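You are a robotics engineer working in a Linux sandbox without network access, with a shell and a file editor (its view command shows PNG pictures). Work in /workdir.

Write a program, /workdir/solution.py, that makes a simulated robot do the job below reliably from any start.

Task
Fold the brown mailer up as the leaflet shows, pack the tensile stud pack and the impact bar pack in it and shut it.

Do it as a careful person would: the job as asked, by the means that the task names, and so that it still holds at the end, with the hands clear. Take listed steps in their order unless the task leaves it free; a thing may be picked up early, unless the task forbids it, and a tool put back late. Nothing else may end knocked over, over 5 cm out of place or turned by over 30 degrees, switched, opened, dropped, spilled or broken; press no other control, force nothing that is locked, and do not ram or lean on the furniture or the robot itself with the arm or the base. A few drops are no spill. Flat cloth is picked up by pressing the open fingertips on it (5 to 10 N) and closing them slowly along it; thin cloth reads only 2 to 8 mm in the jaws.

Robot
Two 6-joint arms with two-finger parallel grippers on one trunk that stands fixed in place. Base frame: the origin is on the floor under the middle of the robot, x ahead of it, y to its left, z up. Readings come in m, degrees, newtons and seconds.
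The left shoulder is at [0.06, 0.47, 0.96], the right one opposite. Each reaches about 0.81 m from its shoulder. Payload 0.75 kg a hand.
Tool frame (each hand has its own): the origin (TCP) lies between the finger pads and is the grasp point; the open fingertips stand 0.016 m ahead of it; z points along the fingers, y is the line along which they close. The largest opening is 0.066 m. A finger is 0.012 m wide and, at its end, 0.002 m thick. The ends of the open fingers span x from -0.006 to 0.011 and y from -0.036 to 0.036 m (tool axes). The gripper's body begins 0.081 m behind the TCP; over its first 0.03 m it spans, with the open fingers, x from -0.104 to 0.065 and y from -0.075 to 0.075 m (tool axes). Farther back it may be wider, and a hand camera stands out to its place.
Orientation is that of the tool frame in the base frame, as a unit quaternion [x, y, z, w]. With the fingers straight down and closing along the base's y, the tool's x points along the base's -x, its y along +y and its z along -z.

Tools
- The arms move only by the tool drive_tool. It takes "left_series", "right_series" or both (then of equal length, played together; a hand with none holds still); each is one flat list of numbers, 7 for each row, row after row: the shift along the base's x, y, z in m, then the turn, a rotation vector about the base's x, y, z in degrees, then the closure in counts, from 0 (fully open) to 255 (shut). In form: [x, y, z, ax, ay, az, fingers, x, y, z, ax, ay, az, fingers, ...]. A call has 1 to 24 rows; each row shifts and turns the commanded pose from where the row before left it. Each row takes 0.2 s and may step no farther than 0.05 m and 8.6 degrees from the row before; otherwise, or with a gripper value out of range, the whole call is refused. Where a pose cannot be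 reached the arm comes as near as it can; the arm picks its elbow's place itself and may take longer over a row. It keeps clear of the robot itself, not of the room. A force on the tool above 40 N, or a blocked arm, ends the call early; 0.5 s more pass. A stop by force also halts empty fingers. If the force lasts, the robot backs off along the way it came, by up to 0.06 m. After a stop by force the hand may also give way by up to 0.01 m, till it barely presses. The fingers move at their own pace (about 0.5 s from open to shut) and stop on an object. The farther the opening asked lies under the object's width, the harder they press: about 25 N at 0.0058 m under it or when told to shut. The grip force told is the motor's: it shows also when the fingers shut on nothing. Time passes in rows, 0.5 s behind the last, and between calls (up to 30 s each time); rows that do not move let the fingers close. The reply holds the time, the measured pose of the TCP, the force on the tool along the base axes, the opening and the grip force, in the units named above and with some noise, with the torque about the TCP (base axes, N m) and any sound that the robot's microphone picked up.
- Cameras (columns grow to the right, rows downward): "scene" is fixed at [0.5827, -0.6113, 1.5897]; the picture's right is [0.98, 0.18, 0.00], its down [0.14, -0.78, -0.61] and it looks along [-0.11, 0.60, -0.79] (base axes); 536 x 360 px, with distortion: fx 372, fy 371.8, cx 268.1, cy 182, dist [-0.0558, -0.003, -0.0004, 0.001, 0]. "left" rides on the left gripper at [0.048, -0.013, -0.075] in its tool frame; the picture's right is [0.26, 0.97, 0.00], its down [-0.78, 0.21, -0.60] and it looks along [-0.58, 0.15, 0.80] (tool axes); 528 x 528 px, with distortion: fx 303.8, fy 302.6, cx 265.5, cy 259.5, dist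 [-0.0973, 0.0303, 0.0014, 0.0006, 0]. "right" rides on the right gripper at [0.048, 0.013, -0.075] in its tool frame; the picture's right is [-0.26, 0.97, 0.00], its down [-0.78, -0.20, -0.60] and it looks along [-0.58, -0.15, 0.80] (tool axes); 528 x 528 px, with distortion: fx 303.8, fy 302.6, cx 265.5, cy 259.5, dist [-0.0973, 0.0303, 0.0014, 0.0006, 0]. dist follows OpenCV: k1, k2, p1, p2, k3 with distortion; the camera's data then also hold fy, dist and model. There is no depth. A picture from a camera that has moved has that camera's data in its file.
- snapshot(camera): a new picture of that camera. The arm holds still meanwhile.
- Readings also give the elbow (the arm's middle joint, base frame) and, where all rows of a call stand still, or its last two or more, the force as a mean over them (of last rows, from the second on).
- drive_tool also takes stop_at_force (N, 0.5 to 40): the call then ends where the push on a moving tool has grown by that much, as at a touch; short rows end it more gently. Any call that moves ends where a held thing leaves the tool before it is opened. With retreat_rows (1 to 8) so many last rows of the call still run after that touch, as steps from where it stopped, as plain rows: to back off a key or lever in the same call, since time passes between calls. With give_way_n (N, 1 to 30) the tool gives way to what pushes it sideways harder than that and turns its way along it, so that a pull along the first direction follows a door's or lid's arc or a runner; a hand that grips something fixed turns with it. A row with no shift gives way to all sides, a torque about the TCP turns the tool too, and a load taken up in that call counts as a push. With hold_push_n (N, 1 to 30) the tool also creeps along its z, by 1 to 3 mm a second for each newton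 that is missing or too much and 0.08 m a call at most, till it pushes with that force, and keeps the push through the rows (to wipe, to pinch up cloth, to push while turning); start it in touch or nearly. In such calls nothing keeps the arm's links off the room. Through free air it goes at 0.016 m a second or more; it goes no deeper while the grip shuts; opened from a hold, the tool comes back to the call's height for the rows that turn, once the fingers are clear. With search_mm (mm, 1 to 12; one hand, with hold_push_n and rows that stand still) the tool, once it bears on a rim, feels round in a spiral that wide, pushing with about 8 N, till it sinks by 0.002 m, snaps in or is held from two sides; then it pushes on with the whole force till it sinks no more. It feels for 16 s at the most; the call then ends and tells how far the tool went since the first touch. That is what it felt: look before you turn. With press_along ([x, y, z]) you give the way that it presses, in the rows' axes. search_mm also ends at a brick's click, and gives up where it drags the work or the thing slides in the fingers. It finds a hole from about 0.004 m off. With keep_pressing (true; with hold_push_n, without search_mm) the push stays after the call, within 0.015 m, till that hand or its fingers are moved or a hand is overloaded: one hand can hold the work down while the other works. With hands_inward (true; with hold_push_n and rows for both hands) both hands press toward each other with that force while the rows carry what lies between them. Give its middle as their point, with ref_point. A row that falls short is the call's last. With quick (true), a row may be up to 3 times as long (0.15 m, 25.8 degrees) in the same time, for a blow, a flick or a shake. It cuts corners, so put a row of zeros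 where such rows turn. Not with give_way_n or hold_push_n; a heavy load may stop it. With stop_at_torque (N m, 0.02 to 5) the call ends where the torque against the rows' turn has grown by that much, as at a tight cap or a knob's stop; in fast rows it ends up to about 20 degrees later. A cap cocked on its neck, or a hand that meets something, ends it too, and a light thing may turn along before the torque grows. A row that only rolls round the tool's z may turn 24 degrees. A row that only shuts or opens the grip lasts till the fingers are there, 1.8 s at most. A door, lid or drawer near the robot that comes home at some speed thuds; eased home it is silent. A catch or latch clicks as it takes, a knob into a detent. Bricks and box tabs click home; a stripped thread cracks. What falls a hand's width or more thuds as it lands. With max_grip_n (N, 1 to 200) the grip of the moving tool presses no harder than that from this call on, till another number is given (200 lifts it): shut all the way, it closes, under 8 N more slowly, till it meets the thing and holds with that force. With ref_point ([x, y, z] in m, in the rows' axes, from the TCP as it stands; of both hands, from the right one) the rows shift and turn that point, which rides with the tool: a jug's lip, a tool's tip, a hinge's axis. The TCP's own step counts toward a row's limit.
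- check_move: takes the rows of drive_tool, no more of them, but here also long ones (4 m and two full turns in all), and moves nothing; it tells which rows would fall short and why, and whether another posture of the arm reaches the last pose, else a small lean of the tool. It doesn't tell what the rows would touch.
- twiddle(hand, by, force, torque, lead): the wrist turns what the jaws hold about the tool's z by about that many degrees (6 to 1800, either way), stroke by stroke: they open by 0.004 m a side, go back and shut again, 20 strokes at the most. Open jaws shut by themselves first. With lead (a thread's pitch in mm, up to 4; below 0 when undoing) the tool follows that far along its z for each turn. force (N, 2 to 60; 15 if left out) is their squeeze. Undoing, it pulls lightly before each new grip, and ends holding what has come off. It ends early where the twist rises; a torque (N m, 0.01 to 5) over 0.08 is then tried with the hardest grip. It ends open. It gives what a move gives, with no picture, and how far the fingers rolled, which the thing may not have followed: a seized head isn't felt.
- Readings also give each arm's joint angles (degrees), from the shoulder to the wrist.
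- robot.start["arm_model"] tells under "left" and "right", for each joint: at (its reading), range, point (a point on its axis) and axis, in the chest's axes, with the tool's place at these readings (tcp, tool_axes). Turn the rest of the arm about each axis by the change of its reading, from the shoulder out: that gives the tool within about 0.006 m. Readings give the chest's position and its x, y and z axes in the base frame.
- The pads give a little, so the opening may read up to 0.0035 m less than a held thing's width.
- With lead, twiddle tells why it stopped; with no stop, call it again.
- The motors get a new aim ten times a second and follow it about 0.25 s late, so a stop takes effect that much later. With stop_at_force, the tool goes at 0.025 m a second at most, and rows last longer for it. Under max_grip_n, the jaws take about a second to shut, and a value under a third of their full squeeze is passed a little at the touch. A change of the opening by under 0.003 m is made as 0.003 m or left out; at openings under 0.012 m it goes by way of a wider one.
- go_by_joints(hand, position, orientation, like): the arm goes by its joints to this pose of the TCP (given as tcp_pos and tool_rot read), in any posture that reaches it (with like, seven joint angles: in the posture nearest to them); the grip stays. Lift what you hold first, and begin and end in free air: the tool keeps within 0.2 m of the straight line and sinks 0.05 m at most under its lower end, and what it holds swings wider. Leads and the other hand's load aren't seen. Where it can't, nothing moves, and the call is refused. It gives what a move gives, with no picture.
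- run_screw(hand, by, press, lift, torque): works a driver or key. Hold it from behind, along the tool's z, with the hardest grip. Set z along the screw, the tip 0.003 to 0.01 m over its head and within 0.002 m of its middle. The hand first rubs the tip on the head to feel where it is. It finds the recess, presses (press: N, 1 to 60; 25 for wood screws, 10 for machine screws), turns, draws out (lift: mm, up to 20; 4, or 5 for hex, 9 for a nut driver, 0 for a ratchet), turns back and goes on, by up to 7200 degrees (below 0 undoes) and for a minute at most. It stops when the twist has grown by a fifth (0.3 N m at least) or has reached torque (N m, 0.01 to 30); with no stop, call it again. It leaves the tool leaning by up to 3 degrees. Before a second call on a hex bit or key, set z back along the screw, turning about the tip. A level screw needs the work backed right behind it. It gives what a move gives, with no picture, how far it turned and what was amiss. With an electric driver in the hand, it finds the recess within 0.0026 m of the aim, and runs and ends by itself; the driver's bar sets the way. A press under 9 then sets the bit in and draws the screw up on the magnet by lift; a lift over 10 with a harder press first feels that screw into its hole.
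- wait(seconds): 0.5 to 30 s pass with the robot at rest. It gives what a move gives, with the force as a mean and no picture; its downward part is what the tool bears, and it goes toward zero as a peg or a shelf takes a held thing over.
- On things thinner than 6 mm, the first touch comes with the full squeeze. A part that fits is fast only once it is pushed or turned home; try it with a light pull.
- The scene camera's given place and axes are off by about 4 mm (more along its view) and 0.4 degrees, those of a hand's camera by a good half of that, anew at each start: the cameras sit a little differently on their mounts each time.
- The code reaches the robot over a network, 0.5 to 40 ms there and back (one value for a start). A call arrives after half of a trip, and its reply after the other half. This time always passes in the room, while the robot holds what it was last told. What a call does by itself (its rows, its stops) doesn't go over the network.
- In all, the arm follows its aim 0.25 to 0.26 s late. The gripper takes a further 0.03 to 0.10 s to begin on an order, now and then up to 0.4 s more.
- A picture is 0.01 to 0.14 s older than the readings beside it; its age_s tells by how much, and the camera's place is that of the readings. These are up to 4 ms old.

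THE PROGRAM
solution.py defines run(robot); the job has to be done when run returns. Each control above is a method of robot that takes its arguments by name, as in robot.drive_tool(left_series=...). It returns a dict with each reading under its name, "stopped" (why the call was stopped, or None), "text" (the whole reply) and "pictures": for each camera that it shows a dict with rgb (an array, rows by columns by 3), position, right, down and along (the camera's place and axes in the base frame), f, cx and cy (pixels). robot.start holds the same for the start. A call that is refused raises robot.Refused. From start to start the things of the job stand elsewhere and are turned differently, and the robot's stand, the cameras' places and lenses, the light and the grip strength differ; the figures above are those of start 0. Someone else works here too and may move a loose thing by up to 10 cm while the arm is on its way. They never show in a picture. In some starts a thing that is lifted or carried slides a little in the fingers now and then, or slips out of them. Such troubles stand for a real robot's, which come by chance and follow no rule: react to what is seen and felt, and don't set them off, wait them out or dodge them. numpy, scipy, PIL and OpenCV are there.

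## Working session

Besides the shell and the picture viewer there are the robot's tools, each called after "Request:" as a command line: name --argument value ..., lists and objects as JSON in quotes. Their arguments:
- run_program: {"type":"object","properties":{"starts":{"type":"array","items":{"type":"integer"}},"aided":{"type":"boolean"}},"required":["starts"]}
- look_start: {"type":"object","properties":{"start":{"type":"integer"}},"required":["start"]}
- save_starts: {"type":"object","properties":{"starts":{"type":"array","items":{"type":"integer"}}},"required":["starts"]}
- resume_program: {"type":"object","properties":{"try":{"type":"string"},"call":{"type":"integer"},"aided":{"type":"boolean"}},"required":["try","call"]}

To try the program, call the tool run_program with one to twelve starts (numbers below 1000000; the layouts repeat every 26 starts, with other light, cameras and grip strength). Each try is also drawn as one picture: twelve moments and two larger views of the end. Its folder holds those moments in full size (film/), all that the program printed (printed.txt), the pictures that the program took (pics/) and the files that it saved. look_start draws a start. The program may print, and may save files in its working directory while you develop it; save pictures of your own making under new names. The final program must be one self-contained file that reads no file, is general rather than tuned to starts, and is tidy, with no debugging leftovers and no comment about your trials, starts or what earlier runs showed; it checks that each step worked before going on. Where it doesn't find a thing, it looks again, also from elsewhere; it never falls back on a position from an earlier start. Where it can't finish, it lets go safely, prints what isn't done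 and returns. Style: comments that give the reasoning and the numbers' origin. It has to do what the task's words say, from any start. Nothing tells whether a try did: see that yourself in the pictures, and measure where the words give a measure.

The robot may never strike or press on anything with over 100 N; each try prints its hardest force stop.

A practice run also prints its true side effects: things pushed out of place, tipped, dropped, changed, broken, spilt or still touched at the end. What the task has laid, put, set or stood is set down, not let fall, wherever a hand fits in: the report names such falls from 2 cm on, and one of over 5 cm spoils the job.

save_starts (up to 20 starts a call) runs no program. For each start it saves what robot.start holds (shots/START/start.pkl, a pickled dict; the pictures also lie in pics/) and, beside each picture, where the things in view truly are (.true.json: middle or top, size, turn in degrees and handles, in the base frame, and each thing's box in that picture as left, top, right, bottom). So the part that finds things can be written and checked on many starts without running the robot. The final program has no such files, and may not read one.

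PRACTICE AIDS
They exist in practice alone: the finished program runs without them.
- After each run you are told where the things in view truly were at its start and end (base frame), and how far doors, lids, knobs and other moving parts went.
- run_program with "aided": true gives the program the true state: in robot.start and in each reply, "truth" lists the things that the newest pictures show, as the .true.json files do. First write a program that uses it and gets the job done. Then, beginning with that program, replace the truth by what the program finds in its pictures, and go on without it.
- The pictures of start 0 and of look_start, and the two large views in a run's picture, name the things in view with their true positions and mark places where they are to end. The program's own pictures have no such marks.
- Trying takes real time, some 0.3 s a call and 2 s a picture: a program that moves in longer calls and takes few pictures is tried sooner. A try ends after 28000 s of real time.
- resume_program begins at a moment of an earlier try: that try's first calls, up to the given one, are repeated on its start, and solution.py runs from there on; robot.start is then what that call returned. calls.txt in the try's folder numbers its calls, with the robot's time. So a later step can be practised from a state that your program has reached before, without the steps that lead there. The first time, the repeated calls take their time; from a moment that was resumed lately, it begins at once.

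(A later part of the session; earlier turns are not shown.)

```bash
cd /workdir && cat src/c_planner.py
```

```text
# ----------------------------------------------------------------------------------------------------------------------
# Planning. A move prescribes where a fingertip goes; the planner chooses how the hand leans and rolls on the way.
# ----------------------------------------------------------------------------------------------------------------------

# The hand in the tool frame, from the robot's description and its pictures: as balls (x, y, z, radius) for coarse
# tests, where a finger's y counts from its pad, and as boxes (centre, half size) for tests against the card.
FINGER_BALLS = vec((4.5, 1.5, 12, 4), (4.5, 4, -2, 9), (2, 9, -22, 15), (-12, 13, -46, 15), (12, 13, -46, 15),
                   (0, 13, -66, 20))
BODY_BALLS = vec(*[(0, y, -88, 24) for y in (-56, -20, 20, 56)], (48, 0, -77, 22), (-45, 0, -108, 30),
                 (-78, 0, -108, 30), (0, 0, -120, 34), (0, 0, -160, 36), (0, 0, -200, 36))
FOREARM_BALLS = vec(.17, .34, .5, .67, .84, 1)  # shares of the way from the wrist to the elbow
RADII = np.r_[FINGER_BALLS[:, 3], FINGER_BALLS[:, 3], BODY_BALLS[:, 3], [32] * 6]
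BODY_BOXES = np.float32([(0, 0, -87.5, 25, 75, 12.5), (45, 0, -77, 20, 28, 15), (-64.5, 0, -110, 39.5, 28, 29.5),
                         (0, 0, -165, 32, 36, 65)])
# Shut fingers form a pyramid: the corners of its blunt tip (from TIP), and the directions of its four edges.
TIP_CORNERS = vec(*[(x, y, 16) for x in (0, 9.5) for y in (-2, 2)]) - TIP
FINGER_EDGES = vec(*[(u, v, -1) for u in (-.42, .27) for v in (-.39, .39)])
TRUNK_PLATE = Solid(shift((30, 0, 800)), vec(150, 600, 30))  # carries both arms; the blank may reach under it
PLATE_EDGE = 180

# Each margin (mm or degrees) costs nothing from this size on, 10 where it is used up, and another 100 beyond.
COMFORT = dict(mount=30, elbow=10, reach=30, limit=13, wrist=20, plate=25, bench=15, things=25, arms=35, body=25,
               finger=9, flank=12, pack=12)
BLOCKED = 100


def penalty(margins):
    """Fingers may brush card by 5 mm, as it gives way."""
    return sum(10 * np.maximum(1 - margin / COMFORT[name], 0) ** 2 + BLOCKED * (margin < -5 * (name == 'finger'))
               for name, margin in margins.items())


def downward_turns(most_lean, step, roll_step):
    """Tool orientations spread evenly over a cone about straight down."""
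    turns = []
    for lean in range(0, most_lean + 1, step):
        count = max(1, round(360 * sin(lean) / step))
        turns += [rot(heading(azimuth + 90) * lean) @ spin(EZ, np.arange(0, 360, roll_step)) @ DOWN
                  for azimuth in np.arange(count) * 360 / count]
    return np.concatenate(turns)


def lean_of(R):
    return np.degrees(np.arccos(np.clip(-R[..., 2, 2], -1, 1)))


ANY_TURN = downward_turns(72, 9, 15)


def turns_within(lean):
    return ANY_TURN[lean_of(ANY_TURN) < lean]


def arm_balls(arm, T, opening):
    """The centres of an arm's balls for each tool pose, with the joint angles and the reach to spare."""
    q, wrist, elbow, spare = arm.chain.postures(T)
    finger = FINGER_BALLS[:, :3] + EY * opening / 2
    hand = np.vstack([finger, finger * (1, -1, 1), BODY_BALLS[:, :3]]) @ np.swapaxes(T[:, :3, :3], 1, 2)
    forearm = wrist[:, None] + (elbow - wrist)[:, None] * FOREARM_BALLS[:, None]
    return np.concatenate([hand + T[:, None, :3, 3], forearm], 1), q, spare


def swept_balls(arm, states):
    """The room that an arm takes in these states (tool pose, opening), thinned to one ball in 14 mm."""
    balls = np.vstack([np.c_[arm_balls(arm, T[None], opening)[0][0], RADII] for T, opening in states])
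    return balls[np.unique(np.round(balls / (14, 14, 14, 6)), axis=0, return_index=True)[1]]


def hand_gaps(T, opening, points):
    """For each tool pose, how far the fingers and the gripper's body stay from card through these points."""
    if len(points):
        points = points[norm(points - T[:, :3, 3].mean(0), axis=1) < 290]
    if not len(points):
        return np.full((2, len(T)), 99.)
    R, points = np.float32(T[:, :3, :3]), np.float32(points - T[0, :3, 3])  # single precision, for speed
    origins = np.float32(np.einsum('ni,nij->jn', T[:, :3, 3] - T[0, :3, 3], T[:, :3, :3]))
    x, y, z = (R[:, :, k] @ points.T - origins[k][:, None] for k in range(3))
    y = abs(y)
    thick, back = y - np.float32(opening / 2), 16 - z
    finger = np.maximum(-thick, -back)
    for face in ((thick - 2 - .39 * back) / 1.073, (x - 10 - .27 * back) / 1.036, (-x - .5 - .42 * back) / 1.085,
                 np.maximum(thick, abs(x)) - 27, back - 97):
        np.maximum(finger, face, out=finger)
    body = np.min([np.maximum(np.maximum(abs(x - box[0]) - box[3], y - box[4]), abs(z - box[2]) - box[5]).min(1)
                   for box in BODY_BOXES], 0)
    return np.array([finger.min(1), body]) - SKIN


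def margins(cell, hand, T, opening, card=(), touched=(), avoid=None, things=None, push=ZERO, rank=None):
    """How much room the arm has at each tool pose. Returns the margins, the joint angles and the poses' indices.

    `card` and `touched` are points to keep clear of and points that the fingertips work on. `avoid` holds balls of the
    other arm and `things` holds solids; both default to what is there now. With `rank`, a cost for each pose, only the
    more promising poses get the dearer tests.
    """
    arm, other = cell.arms[hand], cell.arms[OTHER[hand]]
    centres, q, spare = arm_balls(arm, T, opening)
    low, high = arm.chain.limits.T + arm.offset
    fingers = 2 * len(FINGER_BALLS)

    def gap_to(solid, offset=ZERO):
        return (box_gap(centres + offset, *solid) - RADII).min(1)

    def keep_best(count):
        nonlocal found, kept, centres
        if rank is not None and len(kept) > count:
            best = np.argsort(penalty(found) + rank[kept])[:count]
            found, kept, centres = {name: value[best] for name, value in found.items()}, kept[best], centres[best]

    # The robot tests its commanded pose against its own body, and that pose leads the hand by a mm for each newton.
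    plate = np.minimum(gap_to(TRUNK_PLATE), gap_to(TRUNK_PLATE, push)) if push.any() else gap_to(TRUNK_PLATE)
    found = dict(mount=(norm(centres[:, :-3, :2] - SHOULDER[hand][:2], axis=2) - RADII[:-3]).min(1) - 80,
                 elbow=160 - q[:, 2], wrist=q[:, 4] - 10, reach=spare - 12, plate=plate - 3 - cell.wariness,
                 limit=np.minimum(q - low, high - q).min(1) - 1,
                 bench=(centres[:, fingers:, 2] - RADII[fingers:]).min(1) - cell.box[2, 3])
    things = cell.tall_things() + cell.low_things() if things is None else things
    if things:
        found['things'] = np.min([gap_to(thing) for thing in things], 0)
    kept = np.arange(len(T))
    keep_best(1500)
    avoid = swept_balls(other, [(other.goal, other.goal_opening)]) if avoid is None else avoid
    if len(avoid):
        A, B = centres.reshape(-1, 3), avoid[:, :3]
        apart = np.sqrt(np.maximum((A * A).sum(1)[:, None] + (B * B).sum(1) - 2 * A @ B.T, 0)) - avoid[:, 3]
        found['arms'] = (apart.min(1).reshape(len(centres), -1) - RADII).min(1) - cell.wariness / 2
    keep_best(900)
    finger, body = hand_gaps(T[kept], opening, card)
    flank, body_on_touched = hand_gaps(T[kept], opening, touched)
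    found.update(finger=finger, body=np.minimum(body, body_on_touched) - 2, flank=flank + 12)
    return found, q[kept], kept


class Waypoint:
    """A place for a point of the tool, with all the orientations that may be chosen there.

    point    in the box frame; in that of `box` if the mailer will lie there, or in the base frame if `world` is set
    turns    the orientations, and `cost` what each is worth avoiding
    tip      the tool's point that goes there; with `normal`, the fingertip's corner that is foremost along it
    back     how far the hand stays back along its fingers
    angles   creases that will have changed by then; `touch` names the panels worked on, `ignore` those held
    """

    def __init__(self, point, turns=ANY_TURN, opening=0., tip=TIP, normal=None, cost=0., angles=None, touch=(),
                 ignore=(), back=0., force=ZERO, things=None, box=None, world=False):
        self.R = R = np.asarray(turns)
        self.opening, self.force, self.cost = opening, force, cost + np.zeros(len(R))
        self.angles, self.touch, self.ignore = angles or {}, touch, ignore
        self.things, self.box, self.world = things, box, world
        self.tip = np.broadcast_to(np.asarray(tip, float), (len(R), 3))
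        self.point = point - back * R[:, :, 2]
        if normal is not None:
            self.point = self.point - np.outer((normal @ R @ TIP_CORNERS.T).max(1), normal)
        self.T = poses(R, self.point - np.einsum('nij,nj->ni', R, self.tip))

    def mailer_pose(self, cell):
        return cell.box if self.box is None else self.box

    def origin(self, cell):
        return IDENTITY if self.world else self.mailer_pose(cell)

    def surroundings(self, cell, extra):
        """The arguments that `margins` needs for this waypoint, apart from those about the card; and those."""
        box, angles = self.mailer_pose(cell), cell.angles_with(self.angles)
        others = [name for name in CREASES if name not in self.touch and name not in self.ignore]
        push = cell.box[:3, :3] @ self.force * (norm(self.force) > 11)
        return (dict(opening=self.opening, things=self.things, push=push),
                dict(card=np.vstack([card_points(box, angles, others), *extra]),
                     touched=card_points(box, angles, self.touch)))


class Station:
    """A waypoint with its orientation chosen."""

    def __init__(self, cell, waypoint, index):
        self.cell, self.waypoint, self.index = cell, waypoint, index
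        self.R, self.point, self.tip = waypoint.R[index], waypoint.point[index], waypoint.tip[index]
        self.opening, self.force, self.angles = waypoint.opening, waypoint.force, waypoint.angles

    @property
    def pose(self):
        return self.waypoint.origin(self.cell) @ self.waypoint.T[self.index]


class Route(list):
    """The stations of a move, and the cost of the margins used up along it."""

    def __init__(self, cell, waypoints, choices, cost):
        super().__init__(Station(cell, waypoint, index) for waypoint, index in zip(waypoints, choices))
        self.cost = cost


def plan_turning(cell, hand, waypoints, avoid=None, extra=(), most_turn=30.):
    """The chain of orientations that keeps best clear and turns least, found by dynamic programming."""
    layers = []
    total = last_q = last_R = None
    for waypoint in waypoints:
        near, card = waypoint.surroundings(cell, extra)
        T = waypoint.origin(cell) @ waypoint.T
        found, q, kept = margins(cell, hand, T, avoid=avoid, rank=waypoint.cost, **near, **card)
        cost, R, before = penalty(found) + waypoint.cost[kept], waypoint.R[kept].reshape(-1, 9), None
        if layers:
            turn = np.degrees(np.arccos(np.clip((R @ last_R.T - 1) / 2, -1, 1)))
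            roll = np.max([abs(q[:, j, None] - last_q[:, j]) for j in (3, 5)], 0)  # the wrist mustn't flip
            ways = total + (turn / 12) ** 2 + (roll / 40) ** 2 + 200 * (turn > most_turn) + 200 * (roll > 60)
            before, cost = ways.argmin(1), cost + ways.min(1)
        total, last_q, last_R = cost, q, R
        layers.append((kept, before))
    choices, i = [], total.argmin()
    for kept, before in layers[::-1]:
        choices.insert(0, kept[i])
        i = None if before is None else before[i]
    return Route(cell, waypoints, choices, total.min())


def plan_rigid(cell, hand, waypoints, avoid=None, extra=()):
    """The one choice, the same index at every waypoint, that keeps best clear: for grasps and straight moves."""
    scenes = [(waypoint.origin(cell) @ waypoint.T, *waypoint.surroundings(cell, extra)) for waypoint in waypoints]
    own_cost = sum(waypoint.cost for waypoint in waypoints)
    # The cheap tests alone give a lower bound, so that the dear ones can stop early.
    bound = own_cost + sum(penalty(margins(cell, hand, T, avoid=(), **near)[0]) for T, near, _ in scenes)
    best, choice = np.inf, None
    for batch in np.array_split(np.argsort(bound), len(bound) // 400 + 1):
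        if choice is not None and bound[batch[0]] >= min(best, 150):
            break
        found, q, _ = zip(*[margins(cell, hand, T[batch], avoid=avoid, **near, **card) for T, near, card in scenes])
        cost = own_cost[batch] + sum(map(penalty, found)) + 200 * (abs(np.diff(q, axis=0)).max(2) > 60).sum(0)
        if cost.min() < best:
            best, choice = cost.min(), batch[cost.argmin()]
    return Route(cell, waypoints, [choice] * len(waypoints), best)


# Ways round for a move through free air: their cost, how far they rise, and how far they draw in to the shoulder.
DETOURS = ((0, 0, 0), (1, 60, 0), (2, 60, 80), (2.5, 130, 40), (3, 130, 140), (4, 200, 120), (4.5, 60, 200),
           (5, 260, 200))


def joint_path(cell, hand, target, opening, speed):
    """The joint angles of the plainest way to the target that keeps clear of everything."""
    arm = cell.arms[hand]
    chain, card = arm.chain, card_points(cell.box, cell.angles)
    first, last = arm.q_goal + arm.offset, chain.solve(target, chain.posture(target))[0]
    options = []
    for cost, rise, draw in DETOURS:
        aloft = [chain.posture(shift(EZ * rise + draw * unit((SHOULDER[hand] - T[:3, 3]) * LEVEL)) @ T)
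                 for T in (arm.goal, target) if rise]
        path = [first]
        for q in (*aloft, last):
            # Joints near the shoulder count more, as they swing more of the arm.
            seconds = 1.3 * (abs(q - path[-1]) * (1.9, 1.9, 1.5, 1.2, 1.2, 1)).max() / speed
            path += list(np.linspace(path[-1], q, int(seconds / ROW_TIME) + 2)[1:])
        found = margins(cell, hand, np.array([chain.pose(q) for q in path[1:]]), opening, card)[0]
        found['body'] = np.minimum(found['body'], found.pop('finger'))
        options.append((penalty(found).max() + cost, path))
        if min(option[0] for option in options) <= cost + .5:
            break
    return min(options, key=lambda option: option[0])[1]


class Hand:
    """The moves of one hand. Points and forces are in the box frame."""

    def __init__(self, cell, name):
        self.cell, self.name, self.arm = cell, name, cell.arms[name]

    @property
    def other(self):
        return Hand(self.cell, OTHER[self.name])

    @property
    def point(self):
        return apply(inverse(self.cell.box) @ self.arm.pose, self.arm.point)

    @property
    def aim(self):
        return apply(inverse(self.cell.box) @ self.arm.goal, self.arm.point)

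    @property
    def R(self):
        return self.cell.box[:3, :3].T @ self.arm.goal[:3, :3]

    @property
    def force(self):
        return self.cell.box[:3, :3].T @ self.arm.force

    def pose_at(self, point, R=None):
        R = self.R if R is None else R
        return self.cell.box @ pose(R, point - R @ self.arm.point)

    def room_for(self, stations):
        return swept_balls(self.arm, [(station.pose, station.opening) for station in stations])

    def plan(self, waypoints, rigid=False, **options):
        route = (plan_rigid if rigid else plan_turning)(self.cell, self.name, waypoints, **options)
        need(route.cost < BLOCKED + 10 * len(route), f'there is no room for the {self.name} hand')
        return route

    def move(self, *goals, **options):
        self.cell.move({self.name: [goal if isinstance(goal, Goal) else Goal(goal) for goal in goals]}, **options)

    def to(self, point, force=None, opening=None, speed=40, **options):
        self.move(Goal(self.pose_at(point), force, opening), speed=speed, **options)

    def follow(self, stations, speed=50, loaded=True, **options):
        self.arm.point = stations[-1].tip
        self.move(*[Goal(s.pose, s.force * loaded, s.opening) for s in stations], speed=speed, **options)

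    def trace(self, stations, most, speed, load=ZERO):
        """Follows stations one by one, and learns from the joints' deflection what load their forces leave out."""
        for station in stations:
            force = station.force + load
            force = force * min(1, most / (norm(force) + 1e-9))
            self.arm.point = station.tip
            self.move(Goal(station.pose, force, station.opening), speed=speed, turn=25)
            load = force - station.force + .8 * (self.force - force)
        return load

    def travel(self, target, opening=None, speed=55.):
        """Goes to a pose through free air, by the joints, at `speed` degrees a second."""
        arm = self.arm
        if arm.adrift:
            self.cell.anchor(self.name)
        opening = arm.goal_opening if opening is None else opening
        path = joint_path(self.cell, self.name, target, max(opening, arm.goal_opening), speed)
        arm.closure = closure_for(opening)
        rows = []
        # The last stretch slows down, so that the joints come to rest against their friction without overshooting.
        for q in path[1:-1] + [path[-2] + (path[-1] - path[-2]) * share for share in (.55, .85, 1)]:
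            step = difference(arm.chain.pose(arm.q_goal), arm.chain.pose(q - arm.offset))
            count = int(max(norm(step[:3]) / 40, norm(step[3:]) / 7)) + 1
            rows += [arm.row_to_joints(row) for row in np.linspace(arm.q_goal, q - arm.offset, count + 1)[1:]]
        self.cell.drive({self.name: rows})
        arm.learn()

    def park(self):
        self.travel(PARK[self.name])

    def settle(self):
        arm = self.arm
        for _ in range(3):
            if arm.miss < 1.2:
                return
            self.cell.drive({self.name: [arm.row_to_joints(arm.q_goal)]})
            arm.stroke = arm.stroke + .3 * (arm.stroke > 0)  # any joint that was corrected counts as having moved
            arm.learn()

    def arrive(self, stations):
        self.arm.point = stations[0].tip
        self.travel(stations[0].pose, stations[0].opening)
        if len(stations) > 1:
            self.follow(stations[1:], 80, free=True)
            self.settle()

    def leave(self, way=None):
        """Takes the push off and withdraws, along the fingers unless another way is given."""
        if self.cell.holder and self.cell.holder[0] == self.name:
            self.cell.holder = None
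        way = -70 * self.R[:, 2] if way is None else vec(*way)
        self.move(Goal(self.pose_at(self.aim), ZERO), self.pose_at(self.aim + unit(way) * 15),
                  self.pose_at(self.aim + way), speed=80, free=True)

    def grip(self, opening, rows=3, **options):
        self.arm.closure = closure_for(opening)
        self.cell.drive({self.name: [self.arm.same_row()] * rows}, **options)

    def pinch(self, force=14):
        self.arm.pinching = True
        self.grip(0, 6, max_grip_n=force)
        for _ in range(3):  # the gripper is sometimes late
            if self.arm.squeeze < force * .4:
                self.grip(0)

    def release(self, opening=14):
        self.grip(opening, max_grip_n=200)
        self.arm.pinching = False
```

```bash
cd /workdir && grep -n "=====\|FAILED\|!!\|SKIP\|MARK" runs/113_start186/log.txt | cut -c1-200; echo; awk '/^ *47[0-9] |^ *4[89][0-9] |^ *5[0-3][0-9] /' runs/113_start186/log.txt | cut -c1-330 | head -80
```

```text
41:  !! 90 None left hand out of reach, approached as far as the arm can: row 3 (row 3: joint 6 at its end (1 is at the shoulder); short by 0.006 m and 0.0 degrees)
74:MARK make room call 154 t 315
76:MARK bring the impact bar pack within reach call 154 t 315
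77:===== bring the impact bar pack within reach call 154 t 315
86:MARK bring the tensile stud pack within reach call 164 t 329
87:===== bring the tensile stud pack within reach call 164 t 329
122:MARK loosen the front wall call 200 t 378
162:===== loosen the front wall call 243 t 457
189:MARK raise the back wall call 270 t 499
190:===== raise the back wall call 270 t 499
263:MARK raise the front wall call 344 t 636
280:===== raise the front wall call 362 t 678
312:MARK fold the right ears in call 395 t 778
329:===== fold the right ears in call 413 t 815
369:MARK fold the left ears in call 455 t 922
370:===== fold the left ears in call 455 t 922
401:  !! 488 None left hand out of reach, approached as far as the arm can: row 1 (row 1: the arm would meet the robot's body; short by 0.011 m and 1.0 degrees)
403:FAILED 488 a row fell short: the arm would meet the robot's body ['action:3554', 'fold_ears:2154', 'arrive:1058', 'settle:1049', 'drive:595', 'after_shortfall:642']
404:  !! 489 None left hand out of reach, approached as far as the arm can: row 1 (row 1: the arm would meet the robot's body; short by 0.007 m and 1.0 degrees)
406:  !! 490 None left hand out of reach, approached as far as the arm can: row 1 (row 1: the arm would meet the robot's body; short by 0.007 m and 1.0 degrees)
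411:  !! 494 None left hand out of reach, approached as far as the arm can: row 2 (row 2: the arm would meet the robot's body; short by 0.011 m and 0.0 degrees)
414:  !! 496 None left hand out of reach, approached as far as the arm can: row 3 (row 3: the arm would meet the robot's body; short by 0.008 m and 0.0 degrees)
421:FAILED 503 there is no room to take hold of the mailer ['position:2601', 'tow_mailer:2568', 'need:37']
431:FAILED 514 there is no room to take hold of the mailer ['position:2601', 'tow_mailer:2568', 'need:37']
441:FAILED 524 there is no room to take hold of the mailer ['position:2601', 'tow_mailer:2568', 'need:37']

470 travel:1038<arrive:1055<fold_ears:2154 l [-163.1  115.9   56.3] e[-0.7  0.8 -0.3] F[ 0.9  0.2 -2. ] w0
471 arrive:1057<fold_ears:2154<action:3554 l [-131.8   97.5    7.7] e[-0.3 -1.2  0.1] F[ 0.5  0.8 -0.6] w0 r [30.6 -0.8  1.9] e[ 0.6 -0.8 -0.2] F[ -0.4   0.4 -11.8] w0
472 settle:1049<arrive:1058<fold_ears:2154 l [-131.6   99.8    6.8] e[-0.   1.1 -0.8] F[-0.3 -0.3  1.2] w0
473 settle:1049<arrive:1058<fold_ears:2154 l [-132.1   98.1    8.2] e[-0.6 -0.5  0.6] F[ 1.   1.  -1.4] w0
474 fold_ears:2155<action:3554 l [-86.4  30.3  38.5] e[ 1.2 -0.3 -0.6] F[ 1.1  0.5 -1.1] w0 r [30.5 -0.6  1.8] e[ 0.5 -0.6 -0.3] F[ -1.5   0.2 -11.8] w0
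475 trace:1020<fold_ears:2156<action:3554 l [-71.2  36.9  38.8] e[1.9 1.4 1.5] F[-1.1 -0.5  0.1] w0 r [30.5 -0.8  1.8] e[ 0.5 -0.8 -0.3] F[ -1.4  -0.  -11.7] w0
476 trace:1020<fold_ears:2156<action:3554 l [-63.   45.3  33.3] e[-1.7  0.2 -0.5] F[ 3.3  2.6 -3.4] w0 r [30.6 -0.7  1.8] e[ 0.6 -0.7 -0.3] F[  0.    0.5 -11.9] w0
477 trace:1020<fold_ears:2156<action:3554 l [-59.9  50.7  31.6] e[-1.2  2.3 -0.9] F[ 4.4  2.9 -2.5] w0 r [30.4 -0.8  1.8] e[ 0.4 -0.8 -0.3] F[ -2.4  -0.7 -12.3] w0
479 fold_ears:2159<action:3554 l [-119.3   37.7   33. ] e[-0.8  2.4 -0.4] F[ 0.1 -1.  -1.8] w0 r [30.3 -0.7  1.8] e[ 0.3 -0.7 -0.3] F[ -2.1   1.7 -14.3] w0
480 leave:1065<fold_ears:2160<action:3554 l [-181.1   37.6   65.7] e[-0.2  2.2  0.5] F[ 0.8 -0.1 -2. ] w0 r [30.4 -0.7  1.9] e[ 0.4 -0.7 -0.2] F[ -2.4   1.9 -14.6] w0
481 travel:1038<go_to_lookout:1461<look:1504 l [-175.8   27.4  241.7] e[ 0.2 -0.2  0.9] F[-2.4 -2.1  1.9] w66
485 travel:1038<arrive:1055<fold_ears:2154 l [-174.   -97.3   60.8] e[14.9 -5.3 21. ] F[26.3 25.5  8. ] w0
486 travel:1038<arrive:1055<fold_ears:2154 l [-188.4  -91.2   38.9] e[ 0.5  0.9 -0.9] F[-0.5 -0.6 -1.7] w0
487 arrive:1057<fold_ears:2154<action:3554 l [-132.4  -91.5   15.6] e[3.  0.7 3.1] F[ 3.2  1.9 -4.6] w0 r [30.8 -0.3  1.9] e[ 0.1 -0.6 -0.2] F[ -3.    2.4 -15.4] w0
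488 settle:1049<arrive:1058<fold_ears:2154 l [-132.8  -90.1   15.2] e[2.6 2.1 2.7] F[-3.2 -1.1  2.9] w0
489 free:3435<let_go:3442<let_go:3551 l [-132.8  -90.1   15.2] e[0. 0. 0.] F[0. 0. 0.] w0
490 leave:1065<free:3438<let_go:3442 l [-132.7  -90.1   15.3] e[ 55.8  11.4 -40.7] F[-206.3  -70.6  162.1] w0
491 free:3435<let_go:3442<let_go:3551 r [29.3  0.7  2.3] e[-1.4  1.   0.4] F[-0.  0. -1.] w0
492 leave:1065<free:3438<let_go:3442 r [ 36.3 -10.8  72.5] e[ 0.5 -1.2  1.3] F[ 0.1  0.1 -0. ] w0
493 free:3435<let_go:3442<let_go:3551 l [-133.1  -90.2   15.9] e[-0.5 -0.1  0.6] F[ 2.4  0.8 -3.5] w0
494 leave:1065<free:3438<let_go:3442 l [-135.8  -90.3   17.7] e[ 52.6  11.2 -38.3] F[-193.1  -66.3  148.8] w0
495 free:3435<let_go:3442<let_go:3551 l [-135.5  -90.    18.8] e[0.3 0.4 1.1] F[ 1.3  0.3 -3.6] w0
496 leave:1065<free:3438<let_go:3442 l [-135.   -89.8   40.8] e[  0.9   0.5 -36.9] F[-37.1 -21.7  -9.1] w0
498 travel:1038<go_to_lookout:1461<look:1504 l [-151.7  -30.6  154.3] e[ 0.7 -0.4  0.6] F[-0.9  0.1  1.4] w66
499 travel:1038<go_to_lookout:1461<look:1504 r [140.8 -34.4 258.9] e[-0.8  1.7  3.5] F[-4.8  3.9 -3.4] w66
504 free:3435<let_go:3442<let_go:3551 l [-151.   -29.3  156. ] e[0.2 0.8 0.9] F[ 0.  -0.1 -0. ] w66
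505 leave:1065<free:3438<let_go:3442 l [-209.1  -28.8  195. ] e[-0.6  0.7 -0.2] F[ 1.3  0.1 -1.5] w66
506 free:3435<let_go:3442<let_go:3551 r [144.  -35.9 257.9] e[ 2.1 -0.2 -0.8] F[-2.3  1.6 -0.2] w66
507 leave:1065<free:3438<let_go:3442 r [163.  -67.3 320.8] e[-1.2 -0.6  3.4] F[-5.5  5.4 -4.5] w66
508 travel:1038<go_to_lookout:1461<look:1504 l [-205.4   -0.9  209.4] e[-0.7 -0.2 -0.9] F[ 0.7  0.  -0.7] w66
510 travel:1038<go_to_lookout:1461<look:1504 r [186.8 -30.8 221.2] e[1.  1.  0.2] F[-1.1  0.3 -1.2] w66
515 free:3435<let_go:3442<let_go:3551 l [-205.8    0.8  208.8] e[ 0.   0.7 -0.8] F[ 0.  -0.2 -0.1] w66
516 leave:1065<free:3438<let_go:3442 l [-260.9   14.5  250.3] e[0.5 0.4 0.7] F[-0.4  0.2  0.3] w66
517 free:3435<let_go:3442<let_go:3551 r [187.  -30.8 218.5] e[ 0.1  0.2 -0.8] F[ 2.4 -2.5  2. ] w66
518 leave:1065<free:3438<let_go:3442 r [217.  -52.2 278.1] e[-1.2  0.1 -0. ] F[ 0.7 -0.2  0.7] w66
519 travel:1038<go_to_lookout:1461<look:1504 l [-204.6   -0.5  210.7] e[0.1 0.1 0.5] F[ 0.6  0.5 -0.8] w66
520 travel:1038<go_to_lookout:1461<look:1504 r [185.1 -31.7 220.8] e[-0.6  0.3 -0.2] F[ 2.  -1.8  1.8] w66
525 free:3435<let_go:3442<let_go:3551 l [-204.4   -1.3  209.3] e[ 0.2 -0.4 -0.9] F[-0.9 -0.6  0.8] w66
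526 leave:1065<free:3438<let_go:3442 l [-261.5   13.5  251.6] e[-1.2  0.2  1.4] F[ 2.4  2.  -2.4] w66
527 free:3435<let_go:3442<let_go:3551 r [184.8 -33.2 218.7] e[-0.3 -0.2 -0.7] F[ 1.8 -1.6  1.7] w66
528 leave:1065<free:3438<let_go:3442 r [217.6 -52.7 278.4] e[0.9 1.6 0.3] F[ 1.5 -2.5  1.3] w66
529 travel:1038<go_to_lookout:1461<look:1504 l [-204.9   -0.3  208.9] e[-0.1  0.1 -1.4] F[-0.7 -1.1  0.6] w66
530 travel:1038<go_to_lookout:1461<look:1504 r [185.3 -34.3 221.2] e[-0.4 -2.2  0.2] F[-1.5  2.4 -1.7] w66
535 free:3435<let_go:3442<let_go:3551 l [-204.    -1.2  207.5] e[ 0.5 -0.2 -1. ] F[-1.3 -0.9  1.1] w66
536 leave:1065<free:3438<let_go:3442 l [-259.7   13.9  248. ] e[ 0.5  1.1 -0.5] F[-0.4  0.1  0.4] w66
537 free:3435<let_go:3442<let_go:3551 r [184.9 -35.  219.7] e[-0.5 -0.6 -0.8] F[ 0.2  0.1 -0.4] w66
538 leave:1065<free:3438<let_go:3442 r [216.2 -54.8 279.6] e[-0.8  0.6  0.3] F[ 0.5 -0.2  1.5] w66
```

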